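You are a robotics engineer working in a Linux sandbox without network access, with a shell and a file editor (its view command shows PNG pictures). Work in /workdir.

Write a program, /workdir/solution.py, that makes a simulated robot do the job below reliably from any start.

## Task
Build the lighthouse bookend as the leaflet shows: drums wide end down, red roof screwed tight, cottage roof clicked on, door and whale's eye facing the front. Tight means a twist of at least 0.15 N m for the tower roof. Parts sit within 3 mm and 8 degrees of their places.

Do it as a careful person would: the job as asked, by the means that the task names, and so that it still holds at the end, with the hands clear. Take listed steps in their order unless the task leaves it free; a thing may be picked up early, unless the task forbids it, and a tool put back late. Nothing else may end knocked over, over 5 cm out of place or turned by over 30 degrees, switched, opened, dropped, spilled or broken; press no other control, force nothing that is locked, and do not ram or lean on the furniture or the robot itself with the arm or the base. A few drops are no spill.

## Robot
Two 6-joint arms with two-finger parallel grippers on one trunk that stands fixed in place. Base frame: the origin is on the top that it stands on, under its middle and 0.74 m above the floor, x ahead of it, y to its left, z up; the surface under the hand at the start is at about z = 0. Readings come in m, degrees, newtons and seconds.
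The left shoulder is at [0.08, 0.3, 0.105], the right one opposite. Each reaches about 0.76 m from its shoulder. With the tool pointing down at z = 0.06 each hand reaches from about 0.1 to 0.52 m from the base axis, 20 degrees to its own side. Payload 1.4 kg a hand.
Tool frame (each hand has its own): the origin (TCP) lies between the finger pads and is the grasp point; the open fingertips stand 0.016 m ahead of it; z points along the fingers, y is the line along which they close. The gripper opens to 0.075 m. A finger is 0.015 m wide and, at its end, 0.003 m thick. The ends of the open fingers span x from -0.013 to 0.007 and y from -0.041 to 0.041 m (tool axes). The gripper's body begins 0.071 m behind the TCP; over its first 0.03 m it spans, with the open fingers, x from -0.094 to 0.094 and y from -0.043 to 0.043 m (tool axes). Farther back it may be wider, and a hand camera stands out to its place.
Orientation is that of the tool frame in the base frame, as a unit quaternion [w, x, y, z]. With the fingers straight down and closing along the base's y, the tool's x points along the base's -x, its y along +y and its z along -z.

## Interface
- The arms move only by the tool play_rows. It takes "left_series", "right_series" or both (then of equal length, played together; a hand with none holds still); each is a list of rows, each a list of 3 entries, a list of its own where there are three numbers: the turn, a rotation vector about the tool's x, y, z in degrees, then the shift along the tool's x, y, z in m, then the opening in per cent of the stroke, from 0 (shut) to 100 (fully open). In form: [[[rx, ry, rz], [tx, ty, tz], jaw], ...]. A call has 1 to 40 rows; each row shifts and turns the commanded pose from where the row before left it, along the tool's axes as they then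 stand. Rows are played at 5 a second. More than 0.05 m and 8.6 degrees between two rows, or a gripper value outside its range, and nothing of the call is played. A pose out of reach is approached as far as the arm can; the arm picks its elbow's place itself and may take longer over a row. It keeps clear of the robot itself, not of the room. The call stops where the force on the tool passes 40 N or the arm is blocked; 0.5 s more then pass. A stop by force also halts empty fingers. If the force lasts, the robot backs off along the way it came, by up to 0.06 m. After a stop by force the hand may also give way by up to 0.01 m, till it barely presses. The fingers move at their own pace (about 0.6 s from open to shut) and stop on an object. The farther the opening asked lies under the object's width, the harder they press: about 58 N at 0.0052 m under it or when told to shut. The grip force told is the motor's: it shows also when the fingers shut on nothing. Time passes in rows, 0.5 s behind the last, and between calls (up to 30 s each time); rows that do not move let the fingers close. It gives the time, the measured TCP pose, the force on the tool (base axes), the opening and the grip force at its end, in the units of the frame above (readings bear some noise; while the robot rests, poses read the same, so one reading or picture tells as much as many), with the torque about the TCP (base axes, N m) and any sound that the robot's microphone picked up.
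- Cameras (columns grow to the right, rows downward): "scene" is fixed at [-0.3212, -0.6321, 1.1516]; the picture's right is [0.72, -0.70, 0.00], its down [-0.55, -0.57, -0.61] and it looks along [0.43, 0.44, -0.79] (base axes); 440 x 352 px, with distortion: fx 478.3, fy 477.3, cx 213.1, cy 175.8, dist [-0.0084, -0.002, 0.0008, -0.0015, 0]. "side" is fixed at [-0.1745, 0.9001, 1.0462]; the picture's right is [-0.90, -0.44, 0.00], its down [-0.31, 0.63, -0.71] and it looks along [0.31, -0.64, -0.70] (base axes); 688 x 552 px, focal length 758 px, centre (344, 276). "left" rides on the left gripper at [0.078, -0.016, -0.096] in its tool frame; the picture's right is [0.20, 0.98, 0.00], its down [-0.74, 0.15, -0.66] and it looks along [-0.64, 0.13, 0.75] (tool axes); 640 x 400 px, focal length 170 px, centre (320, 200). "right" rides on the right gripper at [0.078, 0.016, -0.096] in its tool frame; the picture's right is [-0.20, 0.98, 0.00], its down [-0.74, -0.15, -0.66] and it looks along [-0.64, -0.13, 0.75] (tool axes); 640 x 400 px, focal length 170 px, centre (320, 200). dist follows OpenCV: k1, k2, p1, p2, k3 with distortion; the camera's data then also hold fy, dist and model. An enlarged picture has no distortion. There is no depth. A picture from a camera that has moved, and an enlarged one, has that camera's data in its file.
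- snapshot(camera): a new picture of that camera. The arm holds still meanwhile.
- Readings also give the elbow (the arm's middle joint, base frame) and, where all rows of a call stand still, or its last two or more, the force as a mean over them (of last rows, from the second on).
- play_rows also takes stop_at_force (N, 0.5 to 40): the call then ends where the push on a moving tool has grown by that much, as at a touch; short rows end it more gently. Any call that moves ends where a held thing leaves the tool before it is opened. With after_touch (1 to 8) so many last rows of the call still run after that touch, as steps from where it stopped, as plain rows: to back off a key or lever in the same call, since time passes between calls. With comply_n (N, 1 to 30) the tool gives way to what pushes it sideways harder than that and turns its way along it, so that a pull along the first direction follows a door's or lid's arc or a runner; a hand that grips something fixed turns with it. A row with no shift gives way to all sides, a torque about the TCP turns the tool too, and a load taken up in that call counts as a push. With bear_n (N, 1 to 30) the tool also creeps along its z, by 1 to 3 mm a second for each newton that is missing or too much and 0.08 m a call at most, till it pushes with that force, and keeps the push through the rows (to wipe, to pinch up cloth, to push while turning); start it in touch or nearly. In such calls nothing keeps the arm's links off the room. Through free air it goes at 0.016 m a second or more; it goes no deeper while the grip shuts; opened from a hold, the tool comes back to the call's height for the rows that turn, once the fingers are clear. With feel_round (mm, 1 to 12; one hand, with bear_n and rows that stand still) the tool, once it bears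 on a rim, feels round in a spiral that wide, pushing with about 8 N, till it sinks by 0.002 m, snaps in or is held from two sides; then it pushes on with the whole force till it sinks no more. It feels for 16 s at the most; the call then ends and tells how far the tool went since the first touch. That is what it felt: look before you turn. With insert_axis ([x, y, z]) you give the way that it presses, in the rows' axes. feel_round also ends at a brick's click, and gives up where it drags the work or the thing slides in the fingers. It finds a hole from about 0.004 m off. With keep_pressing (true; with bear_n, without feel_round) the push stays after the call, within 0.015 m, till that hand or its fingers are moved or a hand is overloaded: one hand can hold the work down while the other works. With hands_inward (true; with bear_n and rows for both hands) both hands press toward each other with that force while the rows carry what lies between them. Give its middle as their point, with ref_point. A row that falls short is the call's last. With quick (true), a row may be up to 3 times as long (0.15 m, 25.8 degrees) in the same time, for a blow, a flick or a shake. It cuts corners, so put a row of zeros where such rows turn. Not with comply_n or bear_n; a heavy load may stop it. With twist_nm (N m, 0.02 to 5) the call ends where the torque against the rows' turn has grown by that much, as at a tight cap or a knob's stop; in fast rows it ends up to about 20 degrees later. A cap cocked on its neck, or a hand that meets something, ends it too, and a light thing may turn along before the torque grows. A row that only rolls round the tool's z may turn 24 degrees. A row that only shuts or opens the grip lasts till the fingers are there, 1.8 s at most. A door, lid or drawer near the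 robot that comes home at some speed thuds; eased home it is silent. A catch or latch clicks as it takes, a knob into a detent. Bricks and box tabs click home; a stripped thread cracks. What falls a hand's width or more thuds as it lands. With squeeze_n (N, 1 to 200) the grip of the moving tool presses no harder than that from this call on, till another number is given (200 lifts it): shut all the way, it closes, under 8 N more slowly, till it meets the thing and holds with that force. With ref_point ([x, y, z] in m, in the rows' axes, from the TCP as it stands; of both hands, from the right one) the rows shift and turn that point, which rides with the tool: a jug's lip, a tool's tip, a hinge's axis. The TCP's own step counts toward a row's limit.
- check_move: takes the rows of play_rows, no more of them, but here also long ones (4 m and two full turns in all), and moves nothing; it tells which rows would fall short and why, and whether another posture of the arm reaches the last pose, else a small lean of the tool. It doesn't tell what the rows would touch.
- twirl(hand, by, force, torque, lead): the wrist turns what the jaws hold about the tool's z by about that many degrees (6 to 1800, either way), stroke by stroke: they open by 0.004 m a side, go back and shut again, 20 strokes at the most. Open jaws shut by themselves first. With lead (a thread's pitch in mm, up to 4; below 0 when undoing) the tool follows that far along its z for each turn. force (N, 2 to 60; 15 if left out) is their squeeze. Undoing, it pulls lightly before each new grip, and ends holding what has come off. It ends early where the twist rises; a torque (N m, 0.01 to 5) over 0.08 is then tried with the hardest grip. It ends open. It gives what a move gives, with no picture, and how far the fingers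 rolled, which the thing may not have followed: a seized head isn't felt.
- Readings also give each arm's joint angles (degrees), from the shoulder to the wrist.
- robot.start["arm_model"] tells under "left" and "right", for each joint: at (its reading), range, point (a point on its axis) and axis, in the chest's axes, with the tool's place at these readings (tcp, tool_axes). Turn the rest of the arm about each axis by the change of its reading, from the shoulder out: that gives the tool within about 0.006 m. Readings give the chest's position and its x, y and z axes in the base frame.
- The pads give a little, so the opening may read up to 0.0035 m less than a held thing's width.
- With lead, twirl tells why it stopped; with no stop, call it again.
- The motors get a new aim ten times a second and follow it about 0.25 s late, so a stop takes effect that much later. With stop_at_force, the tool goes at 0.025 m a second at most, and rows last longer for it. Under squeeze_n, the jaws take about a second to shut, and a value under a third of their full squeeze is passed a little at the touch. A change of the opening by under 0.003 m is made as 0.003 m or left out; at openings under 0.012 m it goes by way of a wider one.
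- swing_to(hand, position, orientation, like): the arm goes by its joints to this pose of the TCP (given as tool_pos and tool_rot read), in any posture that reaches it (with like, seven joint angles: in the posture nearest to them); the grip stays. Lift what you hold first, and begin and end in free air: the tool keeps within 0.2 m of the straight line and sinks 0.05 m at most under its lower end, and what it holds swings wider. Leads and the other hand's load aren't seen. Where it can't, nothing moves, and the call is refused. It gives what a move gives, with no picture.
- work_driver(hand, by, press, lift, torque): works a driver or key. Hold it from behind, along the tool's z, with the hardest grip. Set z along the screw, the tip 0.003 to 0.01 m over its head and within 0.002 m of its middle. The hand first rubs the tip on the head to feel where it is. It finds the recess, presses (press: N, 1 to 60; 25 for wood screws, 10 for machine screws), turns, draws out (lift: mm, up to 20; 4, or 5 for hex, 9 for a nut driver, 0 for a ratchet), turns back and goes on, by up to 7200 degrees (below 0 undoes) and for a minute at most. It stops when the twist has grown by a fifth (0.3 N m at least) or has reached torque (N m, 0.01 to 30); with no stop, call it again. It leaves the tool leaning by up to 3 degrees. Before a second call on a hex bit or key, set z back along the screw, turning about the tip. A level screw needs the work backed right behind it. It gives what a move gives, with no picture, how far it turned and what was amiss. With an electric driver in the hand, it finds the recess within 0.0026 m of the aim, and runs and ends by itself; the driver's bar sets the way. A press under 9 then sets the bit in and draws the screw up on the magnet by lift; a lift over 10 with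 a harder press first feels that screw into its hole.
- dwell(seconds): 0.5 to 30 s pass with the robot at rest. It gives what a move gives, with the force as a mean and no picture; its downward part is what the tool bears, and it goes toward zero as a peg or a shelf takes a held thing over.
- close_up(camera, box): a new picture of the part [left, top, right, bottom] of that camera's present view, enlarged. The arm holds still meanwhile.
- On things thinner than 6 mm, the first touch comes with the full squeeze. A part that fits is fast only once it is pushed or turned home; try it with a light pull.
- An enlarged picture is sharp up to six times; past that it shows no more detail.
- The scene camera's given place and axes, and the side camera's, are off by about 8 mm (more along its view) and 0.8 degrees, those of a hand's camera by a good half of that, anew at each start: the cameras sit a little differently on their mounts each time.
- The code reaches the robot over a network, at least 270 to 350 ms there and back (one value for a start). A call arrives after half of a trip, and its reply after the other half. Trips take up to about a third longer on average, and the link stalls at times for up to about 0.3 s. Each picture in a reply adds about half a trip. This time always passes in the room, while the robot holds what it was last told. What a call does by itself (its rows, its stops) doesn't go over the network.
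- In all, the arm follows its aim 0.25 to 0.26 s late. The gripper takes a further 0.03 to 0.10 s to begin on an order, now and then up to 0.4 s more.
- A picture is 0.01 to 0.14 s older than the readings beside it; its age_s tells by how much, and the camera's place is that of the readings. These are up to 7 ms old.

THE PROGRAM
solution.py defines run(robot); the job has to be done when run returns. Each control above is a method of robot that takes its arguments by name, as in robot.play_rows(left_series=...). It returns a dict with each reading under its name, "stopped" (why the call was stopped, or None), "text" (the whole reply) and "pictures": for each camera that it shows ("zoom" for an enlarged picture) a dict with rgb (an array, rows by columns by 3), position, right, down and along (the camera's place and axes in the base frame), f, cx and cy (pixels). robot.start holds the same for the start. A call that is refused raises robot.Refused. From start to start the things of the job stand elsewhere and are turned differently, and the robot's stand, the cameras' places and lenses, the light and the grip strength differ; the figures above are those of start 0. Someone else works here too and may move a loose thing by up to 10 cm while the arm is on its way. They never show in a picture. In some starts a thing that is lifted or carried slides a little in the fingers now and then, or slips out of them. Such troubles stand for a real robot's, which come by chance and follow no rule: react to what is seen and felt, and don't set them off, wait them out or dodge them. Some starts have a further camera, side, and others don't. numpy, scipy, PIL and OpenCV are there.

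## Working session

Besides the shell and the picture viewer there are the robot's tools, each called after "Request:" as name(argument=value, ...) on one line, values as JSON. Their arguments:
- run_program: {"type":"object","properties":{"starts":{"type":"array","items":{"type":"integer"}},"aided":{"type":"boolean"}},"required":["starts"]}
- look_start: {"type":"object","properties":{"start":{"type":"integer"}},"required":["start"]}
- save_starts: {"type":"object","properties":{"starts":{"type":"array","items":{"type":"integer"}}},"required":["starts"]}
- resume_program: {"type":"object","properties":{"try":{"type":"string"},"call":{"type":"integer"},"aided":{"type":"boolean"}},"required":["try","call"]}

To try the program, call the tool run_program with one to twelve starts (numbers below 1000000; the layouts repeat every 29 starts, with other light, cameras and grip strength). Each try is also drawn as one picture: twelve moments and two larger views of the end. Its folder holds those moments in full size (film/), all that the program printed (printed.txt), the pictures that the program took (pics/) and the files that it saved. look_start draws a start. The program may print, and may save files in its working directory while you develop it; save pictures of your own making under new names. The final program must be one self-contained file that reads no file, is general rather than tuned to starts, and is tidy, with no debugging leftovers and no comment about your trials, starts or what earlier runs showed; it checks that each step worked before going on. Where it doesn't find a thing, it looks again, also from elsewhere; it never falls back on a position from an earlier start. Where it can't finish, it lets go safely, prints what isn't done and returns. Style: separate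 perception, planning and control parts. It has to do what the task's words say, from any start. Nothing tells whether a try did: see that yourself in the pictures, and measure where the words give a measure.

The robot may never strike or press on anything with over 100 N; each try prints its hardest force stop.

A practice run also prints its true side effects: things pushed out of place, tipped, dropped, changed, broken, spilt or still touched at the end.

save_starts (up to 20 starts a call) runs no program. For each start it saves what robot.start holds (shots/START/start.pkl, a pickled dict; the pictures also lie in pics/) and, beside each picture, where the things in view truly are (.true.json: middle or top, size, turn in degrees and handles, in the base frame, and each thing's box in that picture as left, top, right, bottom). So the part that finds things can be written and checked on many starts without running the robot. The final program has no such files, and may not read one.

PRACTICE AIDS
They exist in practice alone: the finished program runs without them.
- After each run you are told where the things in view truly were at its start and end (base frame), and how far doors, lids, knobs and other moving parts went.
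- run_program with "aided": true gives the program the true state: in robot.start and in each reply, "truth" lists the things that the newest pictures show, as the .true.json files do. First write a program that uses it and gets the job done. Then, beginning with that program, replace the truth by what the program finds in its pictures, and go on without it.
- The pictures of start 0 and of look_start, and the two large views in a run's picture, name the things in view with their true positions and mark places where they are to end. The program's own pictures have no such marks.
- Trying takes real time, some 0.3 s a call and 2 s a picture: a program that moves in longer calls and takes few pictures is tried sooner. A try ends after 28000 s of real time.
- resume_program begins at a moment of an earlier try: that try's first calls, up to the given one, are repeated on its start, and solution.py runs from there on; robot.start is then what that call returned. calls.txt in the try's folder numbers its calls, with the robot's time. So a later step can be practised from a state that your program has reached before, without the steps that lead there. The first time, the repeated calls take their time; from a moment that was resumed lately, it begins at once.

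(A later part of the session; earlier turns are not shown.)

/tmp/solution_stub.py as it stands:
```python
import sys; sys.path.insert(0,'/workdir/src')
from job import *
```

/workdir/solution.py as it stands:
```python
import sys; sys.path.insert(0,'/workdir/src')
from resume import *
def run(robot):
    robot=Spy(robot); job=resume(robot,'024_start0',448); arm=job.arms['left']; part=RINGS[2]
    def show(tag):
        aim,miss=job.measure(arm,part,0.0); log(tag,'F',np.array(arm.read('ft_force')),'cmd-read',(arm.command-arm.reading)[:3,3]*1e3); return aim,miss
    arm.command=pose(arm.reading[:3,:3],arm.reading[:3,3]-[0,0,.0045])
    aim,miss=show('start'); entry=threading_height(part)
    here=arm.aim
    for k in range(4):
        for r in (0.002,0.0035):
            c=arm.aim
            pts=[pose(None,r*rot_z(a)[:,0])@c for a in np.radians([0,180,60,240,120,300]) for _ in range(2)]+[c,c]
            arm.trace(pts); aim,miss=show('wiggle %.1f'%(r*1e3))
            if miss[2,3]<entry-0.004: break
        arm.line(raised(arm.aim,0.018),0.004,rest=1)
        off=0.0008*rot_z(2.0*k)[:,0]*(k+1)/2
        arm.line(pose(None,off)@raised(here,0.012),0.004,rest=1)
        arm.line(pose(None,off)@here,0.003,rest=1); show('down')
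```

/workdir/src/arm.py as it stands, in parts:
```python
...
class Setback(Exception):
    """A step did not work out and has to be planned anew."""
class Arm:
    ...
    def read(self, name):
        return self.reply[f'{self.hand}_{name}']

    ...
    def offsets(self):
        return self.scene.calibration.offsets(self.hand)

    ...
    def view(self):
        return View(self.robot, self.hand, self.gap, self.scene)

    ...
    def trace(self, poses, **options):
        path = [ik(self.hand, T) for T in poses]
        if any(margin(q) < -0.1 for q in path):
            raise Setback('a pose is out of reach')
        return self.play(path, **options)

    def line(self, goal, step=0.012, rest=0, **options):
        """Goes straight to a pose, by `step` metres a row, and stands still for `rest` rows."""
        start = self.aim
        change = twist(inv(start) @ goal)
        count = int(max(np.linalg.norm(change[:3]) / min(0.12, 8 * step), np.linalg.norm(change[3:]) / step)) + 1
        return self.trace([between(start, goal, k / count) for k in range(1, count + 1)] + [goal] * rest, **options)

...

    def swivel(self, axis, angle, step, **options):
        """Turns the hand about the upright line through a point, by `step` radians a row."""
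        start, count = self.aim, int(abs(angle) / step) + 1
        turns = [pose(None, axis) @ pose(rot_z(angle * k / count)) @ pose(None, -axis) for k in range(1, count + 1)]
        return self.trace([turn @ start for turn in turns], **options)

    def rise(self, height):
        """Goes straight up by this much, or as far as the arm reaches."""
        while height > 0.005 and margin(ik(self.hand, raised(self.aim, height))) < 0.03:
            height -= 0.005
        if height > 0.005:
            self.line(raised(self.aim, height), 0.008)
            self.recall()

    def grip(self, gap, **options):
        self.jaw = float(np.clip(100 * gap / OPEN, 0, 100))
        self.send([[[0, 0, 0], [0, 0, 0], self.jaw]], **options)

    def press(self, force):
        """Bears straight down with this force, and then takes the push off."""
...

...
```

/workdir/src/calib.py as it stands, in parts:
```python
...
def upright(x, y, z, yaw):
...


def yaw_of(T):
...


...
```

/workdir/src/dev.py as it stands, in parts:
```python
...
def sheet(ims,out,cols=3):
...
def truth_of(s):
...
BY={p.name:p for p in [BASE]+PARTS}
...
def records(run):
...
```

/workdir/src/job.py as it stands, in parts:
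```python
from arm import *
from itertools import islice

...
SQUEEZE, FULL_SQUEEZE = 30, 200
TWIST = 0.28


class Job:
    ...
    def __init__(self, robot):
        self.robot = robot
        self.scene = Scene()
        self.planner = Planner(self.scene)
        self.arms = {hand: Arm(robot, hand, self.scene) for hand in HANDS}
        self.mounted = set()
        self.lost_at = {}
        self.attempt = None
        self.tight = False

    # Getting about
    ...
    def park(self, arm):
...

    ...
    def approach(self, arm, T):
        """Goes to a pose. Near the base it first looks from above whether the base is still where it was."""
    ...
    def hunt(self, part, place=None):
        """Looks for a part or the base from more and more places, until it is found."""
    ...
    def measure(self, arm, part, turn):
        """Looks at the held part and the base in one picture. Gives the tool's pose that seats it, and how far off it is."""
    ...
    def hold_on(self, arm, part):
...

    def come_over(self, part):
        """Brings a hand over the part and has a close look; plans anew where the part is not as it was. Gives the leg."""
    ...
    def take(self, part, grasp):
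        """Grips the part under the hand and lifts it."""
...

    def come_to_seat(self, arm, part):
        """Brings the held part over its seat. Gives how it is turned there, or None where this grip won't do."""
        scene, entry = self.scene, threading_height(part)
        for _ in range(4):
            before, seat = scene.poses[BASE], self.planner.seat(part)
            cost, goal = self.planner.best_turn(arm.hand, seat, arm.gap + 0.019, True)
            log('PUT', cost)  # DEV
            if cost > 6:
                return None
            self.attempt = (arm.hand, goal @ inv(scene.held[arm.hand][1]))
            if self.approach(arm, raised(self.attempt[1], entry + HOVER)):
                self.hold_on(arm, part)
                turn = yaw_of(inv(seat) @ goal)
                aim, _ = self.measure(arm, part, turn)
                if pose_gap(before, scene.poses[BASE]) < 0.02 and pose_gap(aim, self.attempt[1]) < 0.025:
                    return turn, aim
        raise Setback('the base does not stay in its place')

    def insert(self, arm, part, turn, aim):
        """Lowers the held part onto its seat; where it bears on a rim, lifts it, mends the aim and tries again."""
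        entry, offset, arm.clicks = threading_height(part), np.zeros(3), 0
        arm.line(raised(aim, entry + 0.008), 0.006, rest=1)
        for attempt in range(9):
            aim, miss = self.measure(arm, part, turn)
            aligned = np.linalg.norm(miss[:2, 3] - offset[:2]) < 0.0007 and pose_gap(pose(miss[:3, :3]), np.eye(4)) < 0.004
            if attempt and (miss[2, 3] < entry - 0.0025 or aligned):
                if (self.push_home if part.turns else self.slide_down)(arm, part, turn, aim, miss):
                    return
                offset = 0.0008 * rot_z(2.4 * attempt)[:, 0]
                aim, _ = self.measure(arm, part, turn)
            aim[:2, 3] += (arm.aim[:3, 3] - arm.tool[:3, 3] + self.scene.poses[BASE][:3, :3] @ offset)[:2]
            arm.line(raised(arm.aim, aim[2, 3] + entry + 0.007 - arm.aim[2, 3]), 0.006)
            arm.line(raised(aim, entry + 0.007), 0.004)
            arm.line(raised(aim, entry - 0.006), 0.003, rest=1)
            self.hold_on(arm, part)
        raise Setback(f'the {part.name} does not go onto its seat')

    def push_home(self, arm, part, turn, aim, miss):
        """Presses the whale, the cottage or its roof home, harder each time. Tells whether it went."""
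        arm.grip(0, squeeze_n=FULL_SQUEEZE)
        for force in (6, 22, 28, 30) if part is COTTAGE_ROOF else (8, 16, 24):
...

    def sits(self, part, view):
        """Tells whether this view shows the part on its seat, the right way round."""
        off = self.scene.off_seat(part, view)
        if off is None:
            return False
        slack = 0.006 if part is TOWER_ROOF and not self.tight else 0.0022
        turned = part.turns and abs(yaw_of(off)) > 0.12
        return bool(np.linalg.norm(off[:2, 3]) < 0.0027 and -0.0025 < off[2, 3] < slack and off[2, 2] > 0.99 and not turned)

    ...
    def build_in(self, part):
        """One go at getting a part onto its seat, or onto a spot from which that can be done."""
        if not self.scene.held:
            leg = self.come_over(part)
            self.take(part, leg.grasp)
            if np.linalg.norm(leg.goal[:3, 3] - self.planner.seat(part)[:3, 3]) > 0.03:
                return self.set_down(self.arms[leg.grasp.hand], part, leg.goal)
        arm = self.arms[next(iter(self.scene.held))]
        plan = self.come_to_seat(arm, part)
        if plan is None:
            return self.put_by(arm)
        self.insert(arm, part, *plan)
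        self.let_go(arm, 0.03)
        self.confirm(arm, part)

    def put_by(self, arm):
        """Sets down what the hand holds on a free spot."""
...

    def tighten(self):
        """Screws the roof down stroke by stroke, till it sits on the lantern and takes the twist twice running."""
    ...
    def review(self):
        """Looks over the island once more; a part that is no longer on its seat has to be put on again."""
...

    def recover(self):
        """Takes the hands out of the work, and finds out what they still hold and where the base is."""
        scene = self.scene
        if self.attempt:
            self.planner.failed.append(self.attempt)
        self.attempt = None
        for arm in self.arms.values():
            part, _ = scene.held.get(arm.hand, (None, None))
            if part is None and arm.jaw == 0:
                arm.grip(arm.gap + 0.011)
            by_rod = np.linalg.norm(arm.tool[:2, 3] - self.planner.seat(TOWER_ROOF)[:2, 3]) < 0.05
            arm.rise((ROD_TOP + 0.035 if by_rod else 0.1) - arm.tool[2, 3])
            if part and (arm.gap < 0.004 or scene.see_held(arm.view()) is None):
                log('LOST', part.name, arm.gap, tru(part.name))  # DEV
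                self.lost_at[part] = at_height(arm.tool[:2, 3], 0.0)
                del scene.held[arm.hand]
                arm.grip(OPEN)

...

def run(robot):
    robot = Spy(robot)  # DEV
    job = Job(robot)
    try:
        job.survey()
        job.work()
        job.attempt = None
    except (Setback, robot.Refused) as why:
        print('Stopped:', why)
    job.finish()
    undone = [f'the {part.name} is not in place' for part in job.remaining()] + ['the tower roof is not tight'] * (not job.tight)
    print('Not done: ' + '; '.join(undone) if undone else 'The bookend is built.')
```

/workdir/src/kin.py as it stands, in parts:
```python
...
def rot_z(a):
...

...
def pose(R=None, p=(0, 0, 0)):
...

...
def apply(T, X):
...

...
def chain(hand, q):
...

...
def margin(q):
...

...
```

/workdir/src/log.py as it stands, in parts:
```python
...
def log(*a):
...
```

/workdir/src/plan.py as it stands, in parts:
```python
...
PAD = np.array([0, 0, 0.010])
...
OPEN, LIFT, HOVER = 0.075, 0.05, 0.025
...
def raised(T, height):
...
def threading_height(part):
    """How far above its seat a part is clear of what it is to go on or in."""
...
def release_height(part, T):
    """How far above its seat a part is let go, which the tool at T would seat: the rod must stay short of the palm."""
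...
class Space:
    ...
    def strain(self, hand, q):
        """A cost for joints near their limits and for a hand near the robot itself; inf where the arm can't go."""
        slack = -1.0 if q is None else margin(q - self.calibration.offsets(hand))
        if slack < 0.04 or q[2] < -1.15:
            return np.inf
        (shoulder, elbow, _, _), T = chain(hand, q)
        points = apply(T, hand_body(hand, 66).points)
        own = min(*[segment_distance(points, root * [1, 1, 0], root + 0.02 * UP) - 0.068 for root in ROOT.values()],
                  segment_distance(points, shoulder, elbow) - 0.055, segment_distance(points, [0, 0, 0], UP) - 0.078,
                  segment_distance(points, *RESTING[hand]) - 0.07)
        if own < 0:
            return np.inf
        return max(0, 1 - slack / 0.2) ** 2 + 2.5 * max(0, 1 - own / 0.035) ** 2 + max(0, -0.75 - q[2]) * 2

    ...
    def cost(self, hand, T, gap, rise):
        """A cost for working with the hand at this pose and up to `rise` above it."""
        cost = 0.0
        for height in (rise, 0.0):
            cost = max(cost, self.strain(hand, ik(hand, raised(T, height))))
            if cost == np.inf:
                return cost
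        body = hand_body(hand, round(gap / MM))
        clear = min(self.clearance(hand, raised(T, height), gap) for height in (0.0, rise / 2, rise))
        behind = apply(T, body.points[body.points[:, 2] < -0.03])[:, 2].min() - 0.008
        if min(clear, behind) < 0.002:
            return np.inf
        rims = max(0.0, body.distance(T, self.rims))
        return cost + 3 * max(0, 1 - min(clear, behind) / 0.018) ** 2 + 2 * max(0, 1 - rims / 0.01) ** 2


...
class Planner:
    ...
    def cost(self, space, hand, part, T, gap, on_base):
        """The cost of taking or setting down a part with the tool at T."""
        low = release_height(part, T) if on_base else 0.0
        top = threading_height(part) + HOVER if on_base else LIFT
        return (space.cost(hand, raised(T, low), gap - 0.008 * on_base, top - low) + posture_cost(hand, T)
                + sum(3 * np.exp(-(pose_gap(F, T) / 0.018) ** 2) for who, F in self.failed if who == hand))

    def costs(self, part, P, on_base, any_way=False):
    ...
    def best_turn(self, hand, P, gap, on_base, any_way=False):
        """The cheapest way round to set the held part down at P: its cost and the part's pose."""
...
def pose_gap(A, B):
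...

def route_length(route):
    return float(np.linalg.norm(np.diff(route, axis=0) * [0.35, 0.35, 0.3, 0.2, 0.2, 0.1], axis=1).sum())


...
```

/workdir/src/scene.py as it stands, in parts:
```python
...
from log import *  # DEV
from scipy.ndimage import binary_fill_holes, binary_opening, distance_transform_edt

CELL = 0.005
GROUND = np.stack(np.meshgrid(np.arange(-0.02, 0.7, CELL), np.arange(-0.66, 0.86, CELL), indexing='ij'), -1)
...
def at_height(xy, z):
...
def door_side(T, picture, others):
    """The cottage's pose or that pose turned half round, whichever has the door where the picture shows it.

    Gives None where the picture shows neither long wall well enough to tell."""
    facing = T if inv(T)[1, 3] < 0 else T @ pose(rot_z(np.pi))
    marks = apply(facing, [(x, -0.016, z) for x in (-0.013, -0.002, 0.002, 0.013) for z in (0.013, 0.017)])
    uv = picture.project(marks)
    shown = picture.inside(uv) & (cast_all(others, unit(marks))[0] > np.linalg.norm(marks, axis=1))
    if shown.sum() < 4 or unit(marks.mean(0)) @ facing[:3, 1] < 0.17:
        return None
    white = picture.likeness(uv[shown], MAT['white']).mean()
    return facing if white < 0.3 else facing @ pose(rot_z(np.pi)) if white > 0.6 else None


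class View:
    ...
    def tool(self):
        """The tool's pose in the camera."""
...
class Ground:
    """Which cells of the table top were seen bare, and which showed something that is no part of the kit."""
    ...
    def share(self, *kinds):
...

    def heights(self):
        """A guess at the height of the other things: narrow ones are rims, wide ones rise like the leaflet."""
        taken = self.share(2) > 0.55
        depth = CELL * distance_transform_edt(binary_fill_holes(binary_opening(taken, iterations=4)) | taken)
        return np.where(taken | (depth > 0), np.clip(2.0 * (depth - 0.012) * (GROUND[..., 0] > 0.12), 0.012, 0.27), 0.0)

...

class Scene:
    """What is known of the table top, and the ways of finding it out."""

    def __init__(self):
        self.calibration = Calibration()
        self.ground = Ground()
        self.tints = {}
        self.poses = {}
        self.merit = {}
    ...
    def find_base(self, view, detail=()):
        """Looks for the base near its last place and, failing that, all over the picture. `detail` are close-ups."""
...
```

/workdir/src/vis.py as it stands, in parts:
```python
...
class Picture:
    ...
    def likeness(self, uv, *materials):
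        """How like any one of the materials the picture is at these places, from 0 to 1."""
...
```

```bash
cd /workdir && cp /tmp/solution_stub.py solution.py && for r in 024_start11 024_start27 016_start12; do W=150 ./lg $r | grep -A40 "PICK tower roof" | grep -E "aim|SEAT" ; done; cat > t_ground.py <<'E'
import sys; sys.path.insert(0,'src')
from dev import *
def gmap(run,call,k=3):
    R=records(run); r=[x for x in R if 'votes' in x and x['call']<=call][-1]
    g=Ground(); g.votes=r['votes'].astype(float)
    im=np.stack([g.share(2),g.share(1),g.share(0)],-1)*200; h=g.heights(); im[h>0]=im[h>0]*.5+[120,120,120]
    im=cv2.resize(im.astype('u1'),None,fx=k,fy=k,interpolation=cv2.INTER_NEAREST)
    px=lambda p:(int((p[1]+.66+CELL/2)/CELL*k),int((p[0]+.02+CELL/2)/CELL*k))
    TR=truth_of(int(run.split('start')[1]))
    for n,t in TR.items():
        if 'tray' in n or 'leaflet' in n:
            T=upright(*t['centre'][:2],0,np.radians(t.get('yaw',0))); c=apply(T,[(a*t['size'][0]/2,b*t['size'][1]/2,0) for a,b in((1,1),(1,-1),(-1,-1),(-1,1))])
            cv2.polylines(im,[np.array([px(p) for p in c])],True,(255,255,0),1)
    for n,T in r['poses'].items():
        if n!='base': cv2.circle(im,px(T[:3,3]),int(BY[n].radius/CELL*k),(255,255,255),1)
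    return im[::-1,::-1]
if __name__=='__main__':
    sheet([gmap(a.split(':')[0],int(a.split(':')[1])) for a in sys.argv[1:]],'/tmp/m.png',2)
E
python t_ground.py 024_start11:280 024_start3:240 024_start0:300 024_start27:300; python -c "
import sys; sys.path.insert(0,'src')
from dev import *
print({n:t['size'] for n,t in truth_of(11).items() if 'tray' in n})"
```

```text
 660 872.9 aim 0.71 [-0.0 -0.8 0.0 deg | 1.0 -2.7 33.6 mm] entry 9 T [0.272, 0.116, 0.205] -148.0
 664 877.4 aim 0.70 [0.0 -0.2 0.0 deg | -0.7 -0.2 16.5 mm] entry 9 T [0.276, 0.114, 0.188] -148.0
 670 884.5 aim 0.74 [0.2 0.4 0.0 deg | 0.3 -0.1 5.2 mm] entry 9 T [0.275, 0.114, 0.176] -148.0
 675 890.2 SEAT tower roof 0.78 0.94 [0.3 0.1 0.0 deg | 0.0 0.1 5.0 mm] true [0.275, 0.114, 0.176] -148.0
 680 896.9 SEAT tower roof 0.80 0.86 [-0.1 0.2 -0.0 deg | 0.0 0.1 4.3 mm] true [0.275, 0.114, 0.176] -148.0
 691 917.6 SEAT tower roof 0.79 0.85 [-0.1 -0.2 -0.0 deg | 0.0 0.1 3.9 mm] true [0.275, 0.114, 0.176] 92.0
 700 935.0 SEAT tower roof 0.78 0.86 [-0.0 0.1 -0.0 deg | 0.2 0.0 3.5 mm] true [0.275, 0.114, 0.175] -29.0
 709 952.6 SEAT tower roof 0.79 0.87 [-0.2 0.0 -0.0 deg | 0.0 0.3 2.9 mm] true [0.275, 0.114, 0.175] -148.0
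 719 971.7 SEAT tower roof 0.79 0.84 [-0.2 0.1 -0.0 deg | -0.3 0.0 2.4 mm] true [0.275, 0.114, 0.174] 91.0
 728 988.7 SEAT tower roof 0.79 0.80 [-0.2 0.0 -0.0 deg | -0.3 0.3 1.9 mm] true [0.275, 0.114, 0.174] -30.0
 737 1006.2 SEAT tower roof 0.75 0.83 [-0.2 0.0 -0.0 deg | -0.6 0.1 1.4 mm] true [0.275, 0.114, 0.174] -149.0
 747 1025.4 SEAT tower roof 0.79 0.84 [-0.1 -0.0 0.0 deg | -0.3 0.2 1.0 mm] true [0.275, 0.114, 0.173] 89.0
 562 669.0 aim 0.72 [0.4 -0.2 -0.0 deg | 2.7 -0.8 32.4 mm] entry 9 T [0.271, 0.273, 0.204] -134.0
 566 673.1 aim 0.73 [0.1 -0.1 0.0 deg | 0.6 -1.4 15.2 mm] entry 9 T [0.274, 0.273, 0.187] -134.0
 572 679.6 aim 0.81 [0.1 0.5 0.0 deg | -1.2 -0.4 4.2 mm] entry 9 T [0.275, 0.272, 0.176] -135.0
 577 684.1 SEAT tower roof 0.79 0.95 [0.1 0.1 -0.0 deg | -0.9 -0.1 3.6 mm] true [0.275, 0.272, 0.176] -135.0
 582 689.4 SEAT tower roof 0.78 0.95 [-0.2 0.5 0.0 deg | -0.8 -0.7 3.5 mm] true [0.275, 0.272, 0.176] -135.0
 593 706.2 SEAT tower roof 0.76 0.90 [0.1 0.1 -0.0 deg | -1.0 -0.5 3.5 mm] true [0.275, 0.272, 0.176] 149.0
 603 721.0 SEAT tower roof 0.79 0.91 [0.1 0.2 -0.0 deg | -0.9 -0.4 3.3 mm] true [0.275, 0.272, 0.176] 73.0
 613 735.5 SEAT tower roof 0.81 0.93 [0.0 0.2 -0.0 deg | -0.7 -0.4 3.1 mm] true [0.275, 0.272, 0.175] -3.0
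 625 752.2 SEAT tower roof 0.76 0.88 [0.1 0.3 -0.0 deg | -0.6 -0.5 2.6 mm] true [0.275, 0.272, 0.175] -79.0
 637 769.6 SEAT tower roof 0.80 0.90 [-0.0 0.3 -0.0 deg | -0.6 -0.3 2.6 mm] true [0.275, 0.272, 0.175] -153.0
 648 785.9 SEAT tower roof 0.80 0.90 [0.1 0.2 -0.0 deg | -0.9 -0.6 2.2 mm] true [0.275, 0.272, 0.174] 133.0
 660 803.2 SEAT tower roof 0.74 0.91 [-0.0 0.3 -0.0 deg | -0.9 -0.6 1.7 mm] true [0.275, 0.272, 0.174] 61.0
 482 584.8 aim 0.83 [-0.1 -0.3 -0.0 deg | 2.3 -0.0 32.7 mm] entry 9 T [0.342, 0.22, 0.205] 173.0
 486 587.9 aim 0.79 [0.4 -0.4 0.0 deg | 0.0 -1.6 15.5 mm] entry 9 T [0.344, 0.218, 0.187] 173.0
 492 593.4 aim 0.81 [-0.1 0.1 0.0 deg | -0.2 -1.1 4.1 mm] entry 9 T [0.343, 0.218, 0.176] 172.0
{'island tray': [0.27, 0.31, 0.02], 'tower tray': [0.27, 0.31, 0.012]}
```

View /tmp/m.png

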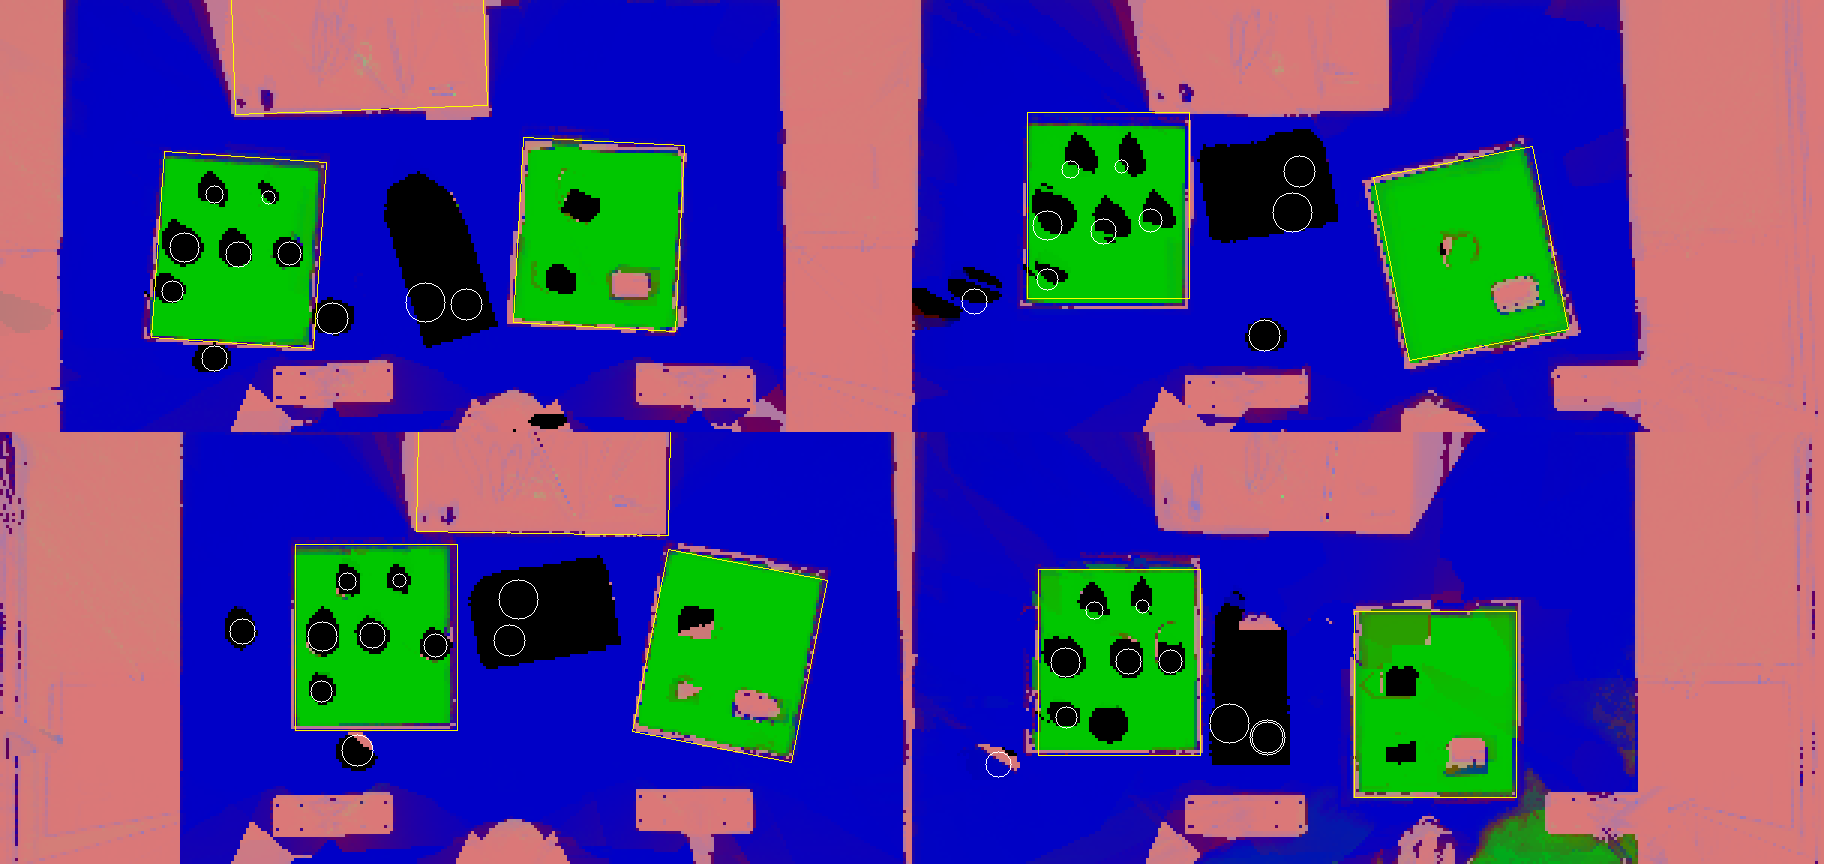

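```bash
cd /workdir && python - <<'E'
s=open('src/scene.py').read()
s=s.replace("from scipy.ndimage import binary_fill_holes, binary_opening, distance_transform_edt","from scipy.ndimage import binary_fill_holes, binary_opening, distance_transform_edt, label")
a=s.index("    def heights(self):"); b=s.index("class Scene:")
s=s[:a]+'''    def trays(self):
        """The cells of the trays' floors, also under what stands on them."""
        floors, count = label(binary_opening(self.share(1) > 0.5, iterations=2))
        mask = np.zeros(floors.shape, np.uint8)
        for k in range(1, count + 1):
            cells = np.argwhere(floors == k)[:, ::-1]
            if len(cells) * CELL ** 2 > 0.03:
                cv2.fillConvexPoly(mask, cv2.convexHull(cells.astype(np.int32)), 1)
        return mask > 0

    def rims(self):
        """The cells just round the trays' floors."""
        outside = CELL * distance_transform_edt(~self.trays())
        return (outside > 0) & (outside < 0.011)

    def heights(self):
        """A guess at the height of the other things: narrow ones are low, wide ones rise like the leaflet."""
        taken = self.share(2) > 0.55
        depth = CELL * distance_transform_edt(binary_fill_holes(binary_opening(taken, iterations=4)) | taken)
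        return np.where(taken | self.rims() | (depth > 0), np.clip(2.0 * (depth - 0.012) * (GROUND[..., 0] > 0.12), 0.014, 0.27), 0.0)

    def room(self):
        """For each cell, how far the bare, level ground reaches round it, and its height."""
        bare = (self.share(0, 1) > 0.5) & ~self.rims()
        return CELL * distance_transform_edt(bare), TRAY_FLOOR * self.trays()


'''+s[b:]
open('src/scene.py','w').write(s)

s=open('src/plan.py').read()
s=s.replace('''        slack = -1.0 if q is None else margin(q - self.calibration.offsets(hand))
        if slack < 0.04 or q[2] < -1.15:
            return np.inf
        (shoulder, elbow, _, _), T = chain(hand, q)
''','''        q = None if q is None else q - self.calibration.offsets(hand)
        slack = margin(q)
        if slack < 0.04 or q[2] < -1.15:
            return np.inf
        (shoulder, elbow, _, _), T = chain(hand, q)
''')
s=s.replace("+ 2 * max(0, 1 - rims / 0.01) ** 2","+ 3.5 * max(0, 1 - rims / 0.01) ** 2")
s=s.replace('''                + sum(3 * np.exp(-(pose_gap(F, T) / 0.018) ** 2) for who, F in self.failed if who == hand))
''','''                + sum(likeness(F, T) for who, F in self.failed if who == hand))
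''')
s=s.replace('''def route_length(''','''def likeness(A, B):
    """A cost for trying the tool's pose B after A has failed: for being the same pose, and for the same finger places."""
    tips = np.linalg.norm(apply(inv(A) @ B, PAD) - PAD) + 0.03 * np.linalg.norm(np.cross(A[:3, 1], B[:3, 1]))
    return 1.5 * np.exp(-(pose_gap(A, B) / 0.018) ** 2) + 1.5 * np.exp(-(tips / 0.012) ** 2)


def route_length(''')
s=s.replace("likeness(","repetition(")
open('src/plan.py','w').write(s)

s=open('src/arm.py').read()
s=s.replace('''    def swivel(self''','''    def wiggle(self):
        """Shakes the hand a little to all sides, so that a part that bears on a rim finds its way in."""
        centre = self.aim
        sides = [pose(None, 0.002 * rot_z(angle)[:, 0]) @ centre for angle in np.radians([0, 180, 60, 240, 120, 300])]
        self.trace([T for T in sides + [centre] for _ in range(2)])

    def swivel(self''')
open('src/arm.py','w').write(s)

s=open('src/job.py').read()
a=s.index("    def come_to_seat("); b=s.index("    def sits(")
s=s[:a]+'''    def come_to_seat(self, arm, part):
        """Brings the held part over its seat. Gives how it is turned there and the aim, or None where this grip won't do."""
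        scene, entry = self.scene, threading_height(part)
        for _ in range(4):
            before, seat = scene.poses[BASE], self.planner.seat(part)
            cost, goal = self.planner.best_turn(arm.hand, seat, arm.gap + 0.019, True)
            log('PUT', cost)  # DEV
            if cost == np.inf:
                return None
            self.attempt = (arm.hand, goal @ inv(scene.held[arm.hand][1]))
            if self.approach(arm, raised(self.attempt[1], entry + HOVER)):
                self.hold_on(arm, part)
                turn = yaw_of(inv(seat) @ goal)
                aim, _ = self.measure(arm, part, turn)
                if pose_gap(before, scene.poses[BASE]) < 0.02 and pose_gap(aim, self.attempt[1]) < 0.03:
                    return turn, aim
        raise Setback('the base does not stay in its place')

    def insert(self, arm, part, turn, aim):
        """Lowers the held part onto its seat; where it bears on a rim, lifts it, mends the aim and tries again."""
        entry, arm.clicks = threading_height(part), 0
        for attempt in range(4):
            arm.line(raised(aim, entry + 0.008), 0.005, rest=1)
            aim, _ = self.measure(arm, part, turn)
            aim[:2, 3] += (arm.aim[:3, 3] - arm.tool[:3, 3] + 0.0006 * attempt * rot_z(2.4 * attempt)[:, 0])[:2]
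            arm.line(raised(aim, entry + 0.006), 0.004)
            arm.line(raised(aim, entry - 0.009), 0.003, rest=1)
            if arm.tool[2, 3] > arm.aim[2, 3] + 0.002:
                arm.wiggle()
            self.hold_on(arm, part)
            aim, miss = self.measure(arm, part, turn)
            if (self.push_home if part.turns else self.slide_down)(arm, part, turn, aim, miss):
                return
            arm.line(raised(arm.aim, aim[2, 3] + entry + 0.018 - arm.aim[2, 3]), 0.006)
        raise Setback(f'the {part.name} does not go onto its seat')

    def push_home(self, arm, part, turn, aim, miss):
        """Presses the whale, the cottage or its roof home, harder each time. Tells whether it went."""
        arm.grip(0, squeeze_n=FULL_SQUEEZE)
        for force in (6, 22, 28, 30) if part is COTTAGE_ROOF else (8, 16, 24):
            entered = miss[2, 3] < threading_height(part) - 0.002
            if not entered and (force > 10 or np.linalg.norm(miss[:2, 3]) > 0.0012):
                break
            if force > 10 or miss[2, 3] > 0.002:
                arm.press(force)
                aim, miss = self.measure(arm, part, turn)
            if miss[2, 3] < 0.0012 + 0.001 * bool(arm.clicks) and (arm.clicks or part is not COTTAGE_ROOF):
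                return True
        return False

    def slide_down(self, arm, part, turn, aim, miss):
        """Takes a part of the tower down the rod as far as the hand can follow. Tells whether it is on the rod."""
        sunk = threading_height(part) - miss[2, 3]
        if part is TOWER_ROOF:
            return sunk > 0.003 and np.linalg.norm(miss[:2, 3]) < 0.002
        if sunk < 0.0045:
            return False
        start = arm.tool[2, 3]
        arm.line(raised(aim, release_height(part, aim)), 0.005, rest=1)
        return start - arm.tool[2, 3] > min(0.008, start - arm.aim[2, 3] - 0.004)

'''+s[b:]
s=s.replace('''        arm = self.arms[next(iter(self.scene.held))]
        plan = self.come_to_seat(arm, part)
        if plan is None:
''','''            self.goes_in_hand = 0
        arm = self.arms[next(iter(self.scene.held))]
        self.goes_in_hand += 1
        plan = self.come_to_seat(arm, part) if self.goes_in_hand <= 2 else None
        if plan is None:
''')
s=s.replace("        self.attempt = None\n        self.tight = False","        self.attempt = None\n        self.goes_in_hand = 0\n        self.tight = False")
open('src/job.py','w').write(s)
E
grep -n "likeness\|repetition" src/plan.py; python t_ground.py 024_start11:280 024_start27:300; cat t_plan.py
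```

```text
182:                + sum(repetition(F, T) for who, F in self.failed if who == hand))
322:def repetition(A, B):
import sys; sys.path.insert(0,'src')
from dev import *
for s in ([int(a) for a in sys.argv[1:]] or range(29)):
    sc=true_scene(s); pl=Planner(sc); o=[]; t0=time.time()
    for p in PARTS:
        w=''
        for k in range(3):
            leg=pl.next_leg(p)
            if leg is None: w+='NONE'; break
            w+='%s%d(%.1f)'%(leg.grasp.hand[0].upper(),round(np.degrees(leg.grasp.lean)),leg.cost); sc.poses[p]=leg.goal
            if np.linalg.norm(leg.goal[:3,3]-pl.seat(p)[:3,3])<1e-3: break
            w+='>'
        sc.poses[p]=pl.seat(p); sc.seated.append(p); o.append(w)
    print(s,'%.0fs'%(time.time()-t0),' '.join(o),flush=True)
```

View /tmp/m.png

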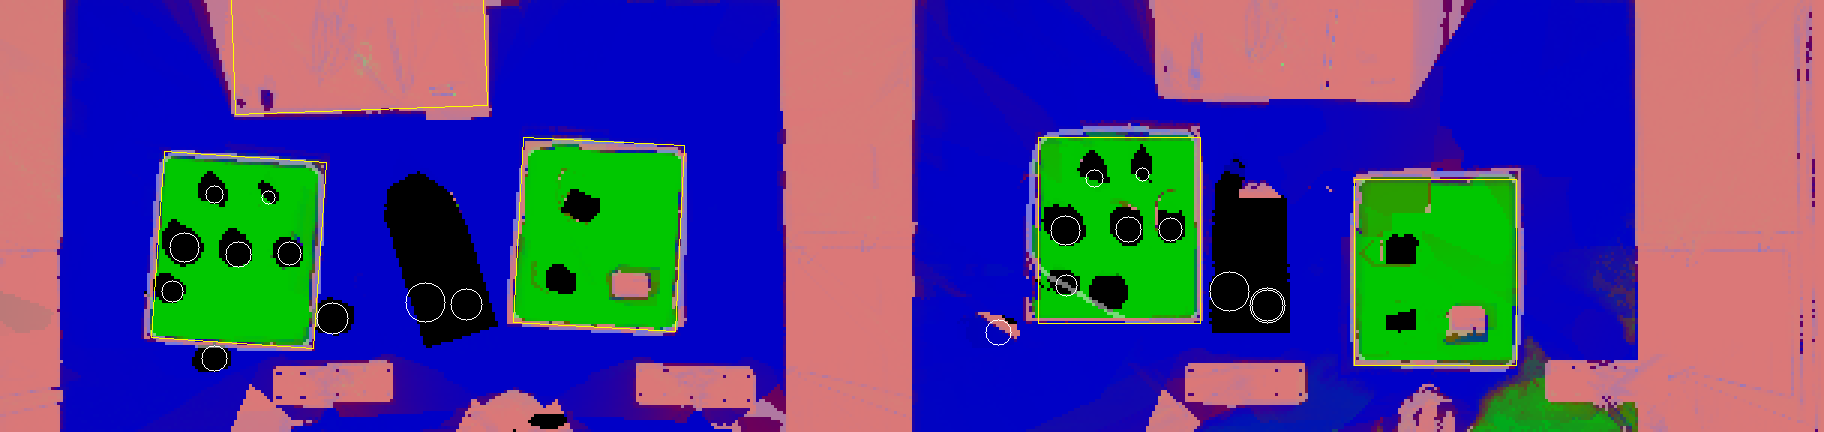

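```bash
cd /workdir && python - <<'E'
s=open('src/scene.py').read()
s=s.replace('''                cv2.fillConvexPoly(mask, cv2.convexHull(cells.astype(np.int32)), 1)
''','''                corners = cv2.boxPoints(cv2.minAreaRect(cells.astype(np.float32)))
                cv2.fillConvexPoly(mask, np.rint(corners).astype(np.int32), 1)
''')
s=s.replace("return (outside > 0) & (outside < 0.011)","return (outside > 0) & (outside < 0.008)")
open('src/scene.py','w').write(s)
E
python t_ground.py 024_start11:280 024_start27:300 024_start3:240 024_start0:300; python t_plan.py 0 3 11 26 27
```

```text
0 5s R10(1.5) R10(1.1) R10(0.8) L-10(5.1)>R20(0.1) L35(0.2) L35(0.2) R25(0.1) L35(0.2) L35(0.2) L35(0.2) L35(0.2)
3 5s L15(1.5) L0(1.0) L5(0.8) L-25(2.8) L20(0.0) L20(0.0) L20(0.1) L20(0.0) L20(0.0) L20(0.0) L20(0.0)
11 7s R20(2.8)>L20(1.3) L5(0.8) R5(0.8) L-30(5.0) L20(0.0) L20(0.0) L20(0.0) L20(0.0) L20(0.1) L20(0.0) L20(0.0)
26 2s L10(1.5) L-5(0.9) L5(0.8) L20(1.9) L20(0.0) L20(0.0) L20(0.0) L20(0.0) L20(0.0) L20(0.0) L20(0.0)
27 11s R30(4.2)>L-20(2.8) L-25(2.0) L5(2.4) L20(0.1) L25(0.1) L25(0.1) L25(0.1) L25(0.1) L20(0.1) L25(0.1) L20(0.1)
```

View /tmp/m.png

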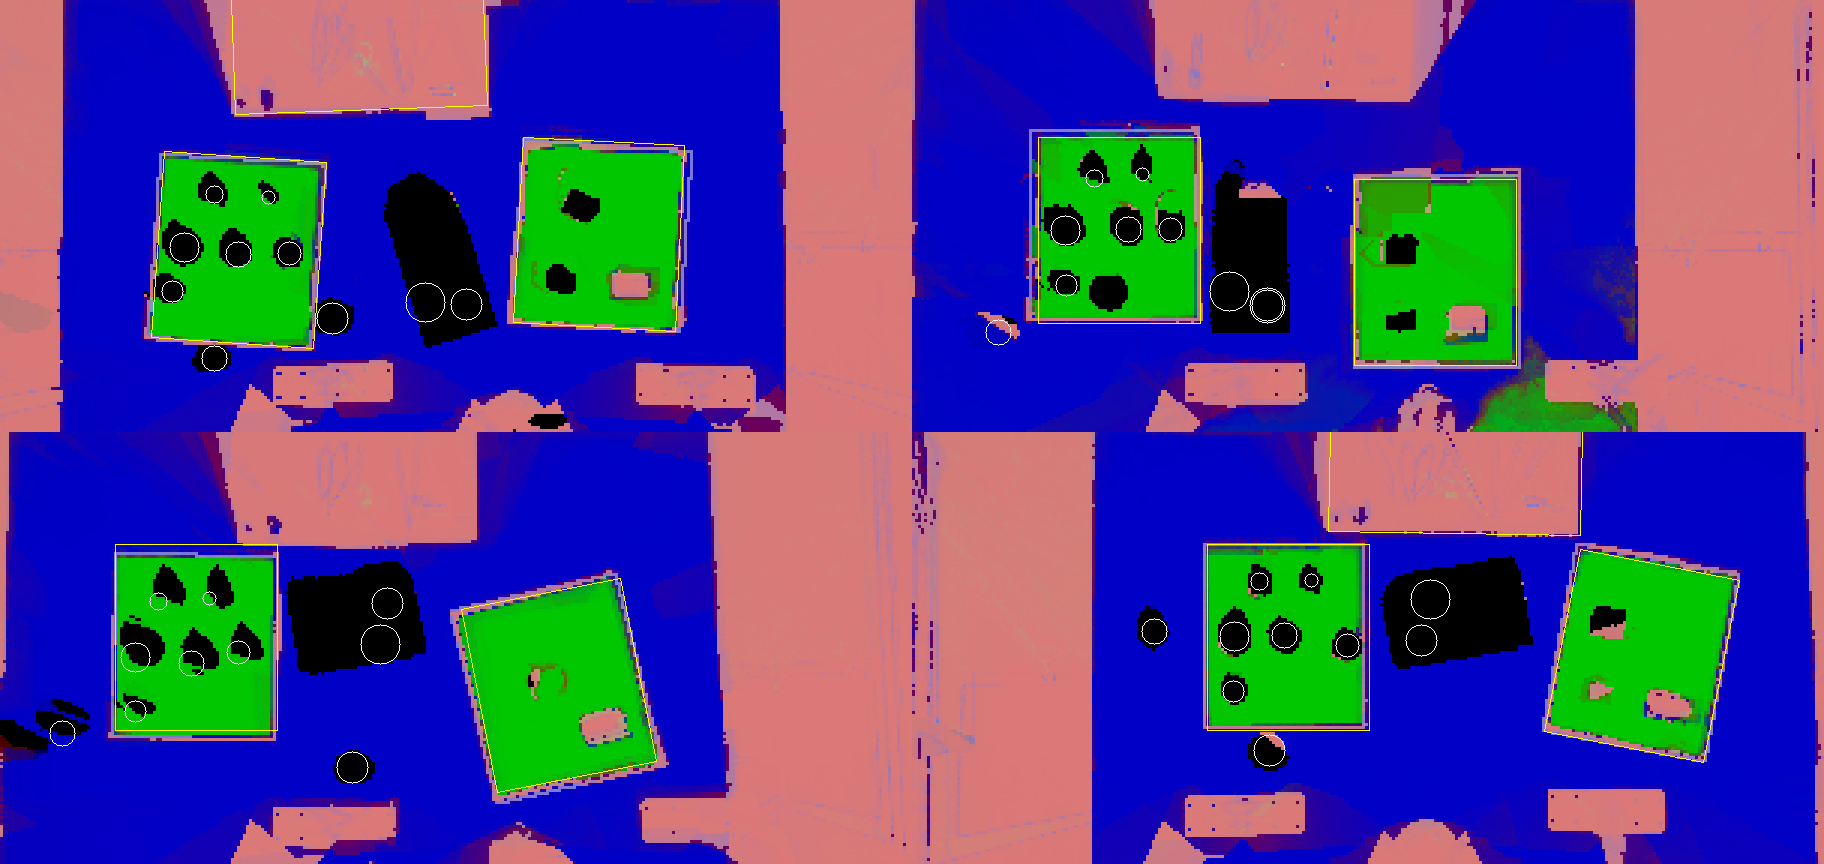

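```bash
cd /workdir && python - <<'E'
s=open('src/job.py').read()
s=s.replace('''            leg = self.come_over(part)
            self.take(part, leg.grasp)
''','''            leg, self.goes_in_hand = self.come_over(part), 0
            self.take(part, leg.grasp)
''').replace('''            self.goes_in_hand = 0
        arm = self.arms[next''','''        arm = self.arms[next''')
a=s.index("    def recover(self):"); b=s.index("def run(robot):")
s=s[:a]+'''    def withdraw(self):
        """Takes the hands out of the work, and finds out what they still hold."""
        scene = self.scene
        if self.attempt:
            self.planner.failed.append(self.attempt)
        self.attempt = None
        for arm in self.arms.values():
            part, _ = scene.held.get(arm.hand, (None, None))
            if part is None and arm.jaw == 0:
                arm.grip(arm.gap + 0.011)
            by_rod = np.linalg.norm(arm.tool[:2, 3] - self.planner.seat(TOWER_ROOF)[:2, 3]) < 0.05
            arm.rise((ROD_TOP + 0.035 if by_rod else 0.1) - arm.tool[2, 3])
            if part and arm.gap < 0.004:
                log('LOST', part.name, arm.gap, tru(part.name))  # DEV
                self.lost_at[part] = at_height(arm.tool[:2, 3], 0.0)
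                del scene.held[arm.hand]
                arm.grip(OPEN)

    def recover(self):
        """After a setback: withdraws, and makes sure of the base's place."""
        arm = self.arms[self.attempt[0] if self.attempt else 'left']
        self.withdraw()
        if self.scene.find_base(arm.view()) is None:
            self.hunt(BASE)

    def remaining(self):
        return [part for part in PARTS if part not in self.scene.seated]

    def work(self):
        """Does the next open step again and again, till all is done or one step has taken too many goes."""
        goes, set_back = Counter(), False
        while True:
            step = (self.remaining() + ['tighten'] * (not self.tight) + ['review'])[0]
            goes[step] += 1
            if goes[step] > MOST_GOES:
                raise Setback('a step has failed too often')
            try:
                if set_back:
                    self.recover()
                set_back = False
                if step == 'review':
                    return self.review()
                self.tighten() if step == 'tighten' else self.build_in(step)
            except (Setback, self.robot.Refused) as why:
                log('SETBACK', why)  # DEV
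                print('Setback:', why)
                set_back = True

    def finish(self):
        """Sets down what is still held and takes the hands clear."""
        for arm in self.arms.values():
            for _ in range(3 * (BASE in self.scene.poses)):
                try:
                    if self.attempt:
                        self.withdraw()
                    if arm.hand in self.scene.held:
                        self.put_by(arm)
                    self.park(arm)
                    break
                except (Setback, self.robot.Refused) as why:
                    print('Setback:', why)


'''+s[b:]
s=s.replace("from itertools import islice","from collections import Counter\nfrom itertools import islice").replace("TWIST = 0.28\n","TWIST = 0.28\nMOST_GOES = 10\n")
open('src/job.py','w').write(s)
E
cat > sm <<'E'
#!/bin/bash
# sm RUN : short summary of every start of a run
for d in /workdir/runs/$1*; do f=$d/log.txt; echo "== $(basename $d) picks $(grep -c PICK $f) aims $(grep -c ' aim ' $f) strokes $(grep -c stroke $f) end $(tail -1 $f | cut -c1-11)"; grep -E "SETBACK|LOST|HUNT|base put anew \[|still pushing|   stop|HEARD [^s]" $f | grep -v "stop.*torque" | cut -c1-${W:-130} | head -${N:-8}; done
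E
chmod +x sm; python -c "
import sys; sys.path.insert(0,'src'); import job"
```

```text
(no output)
```

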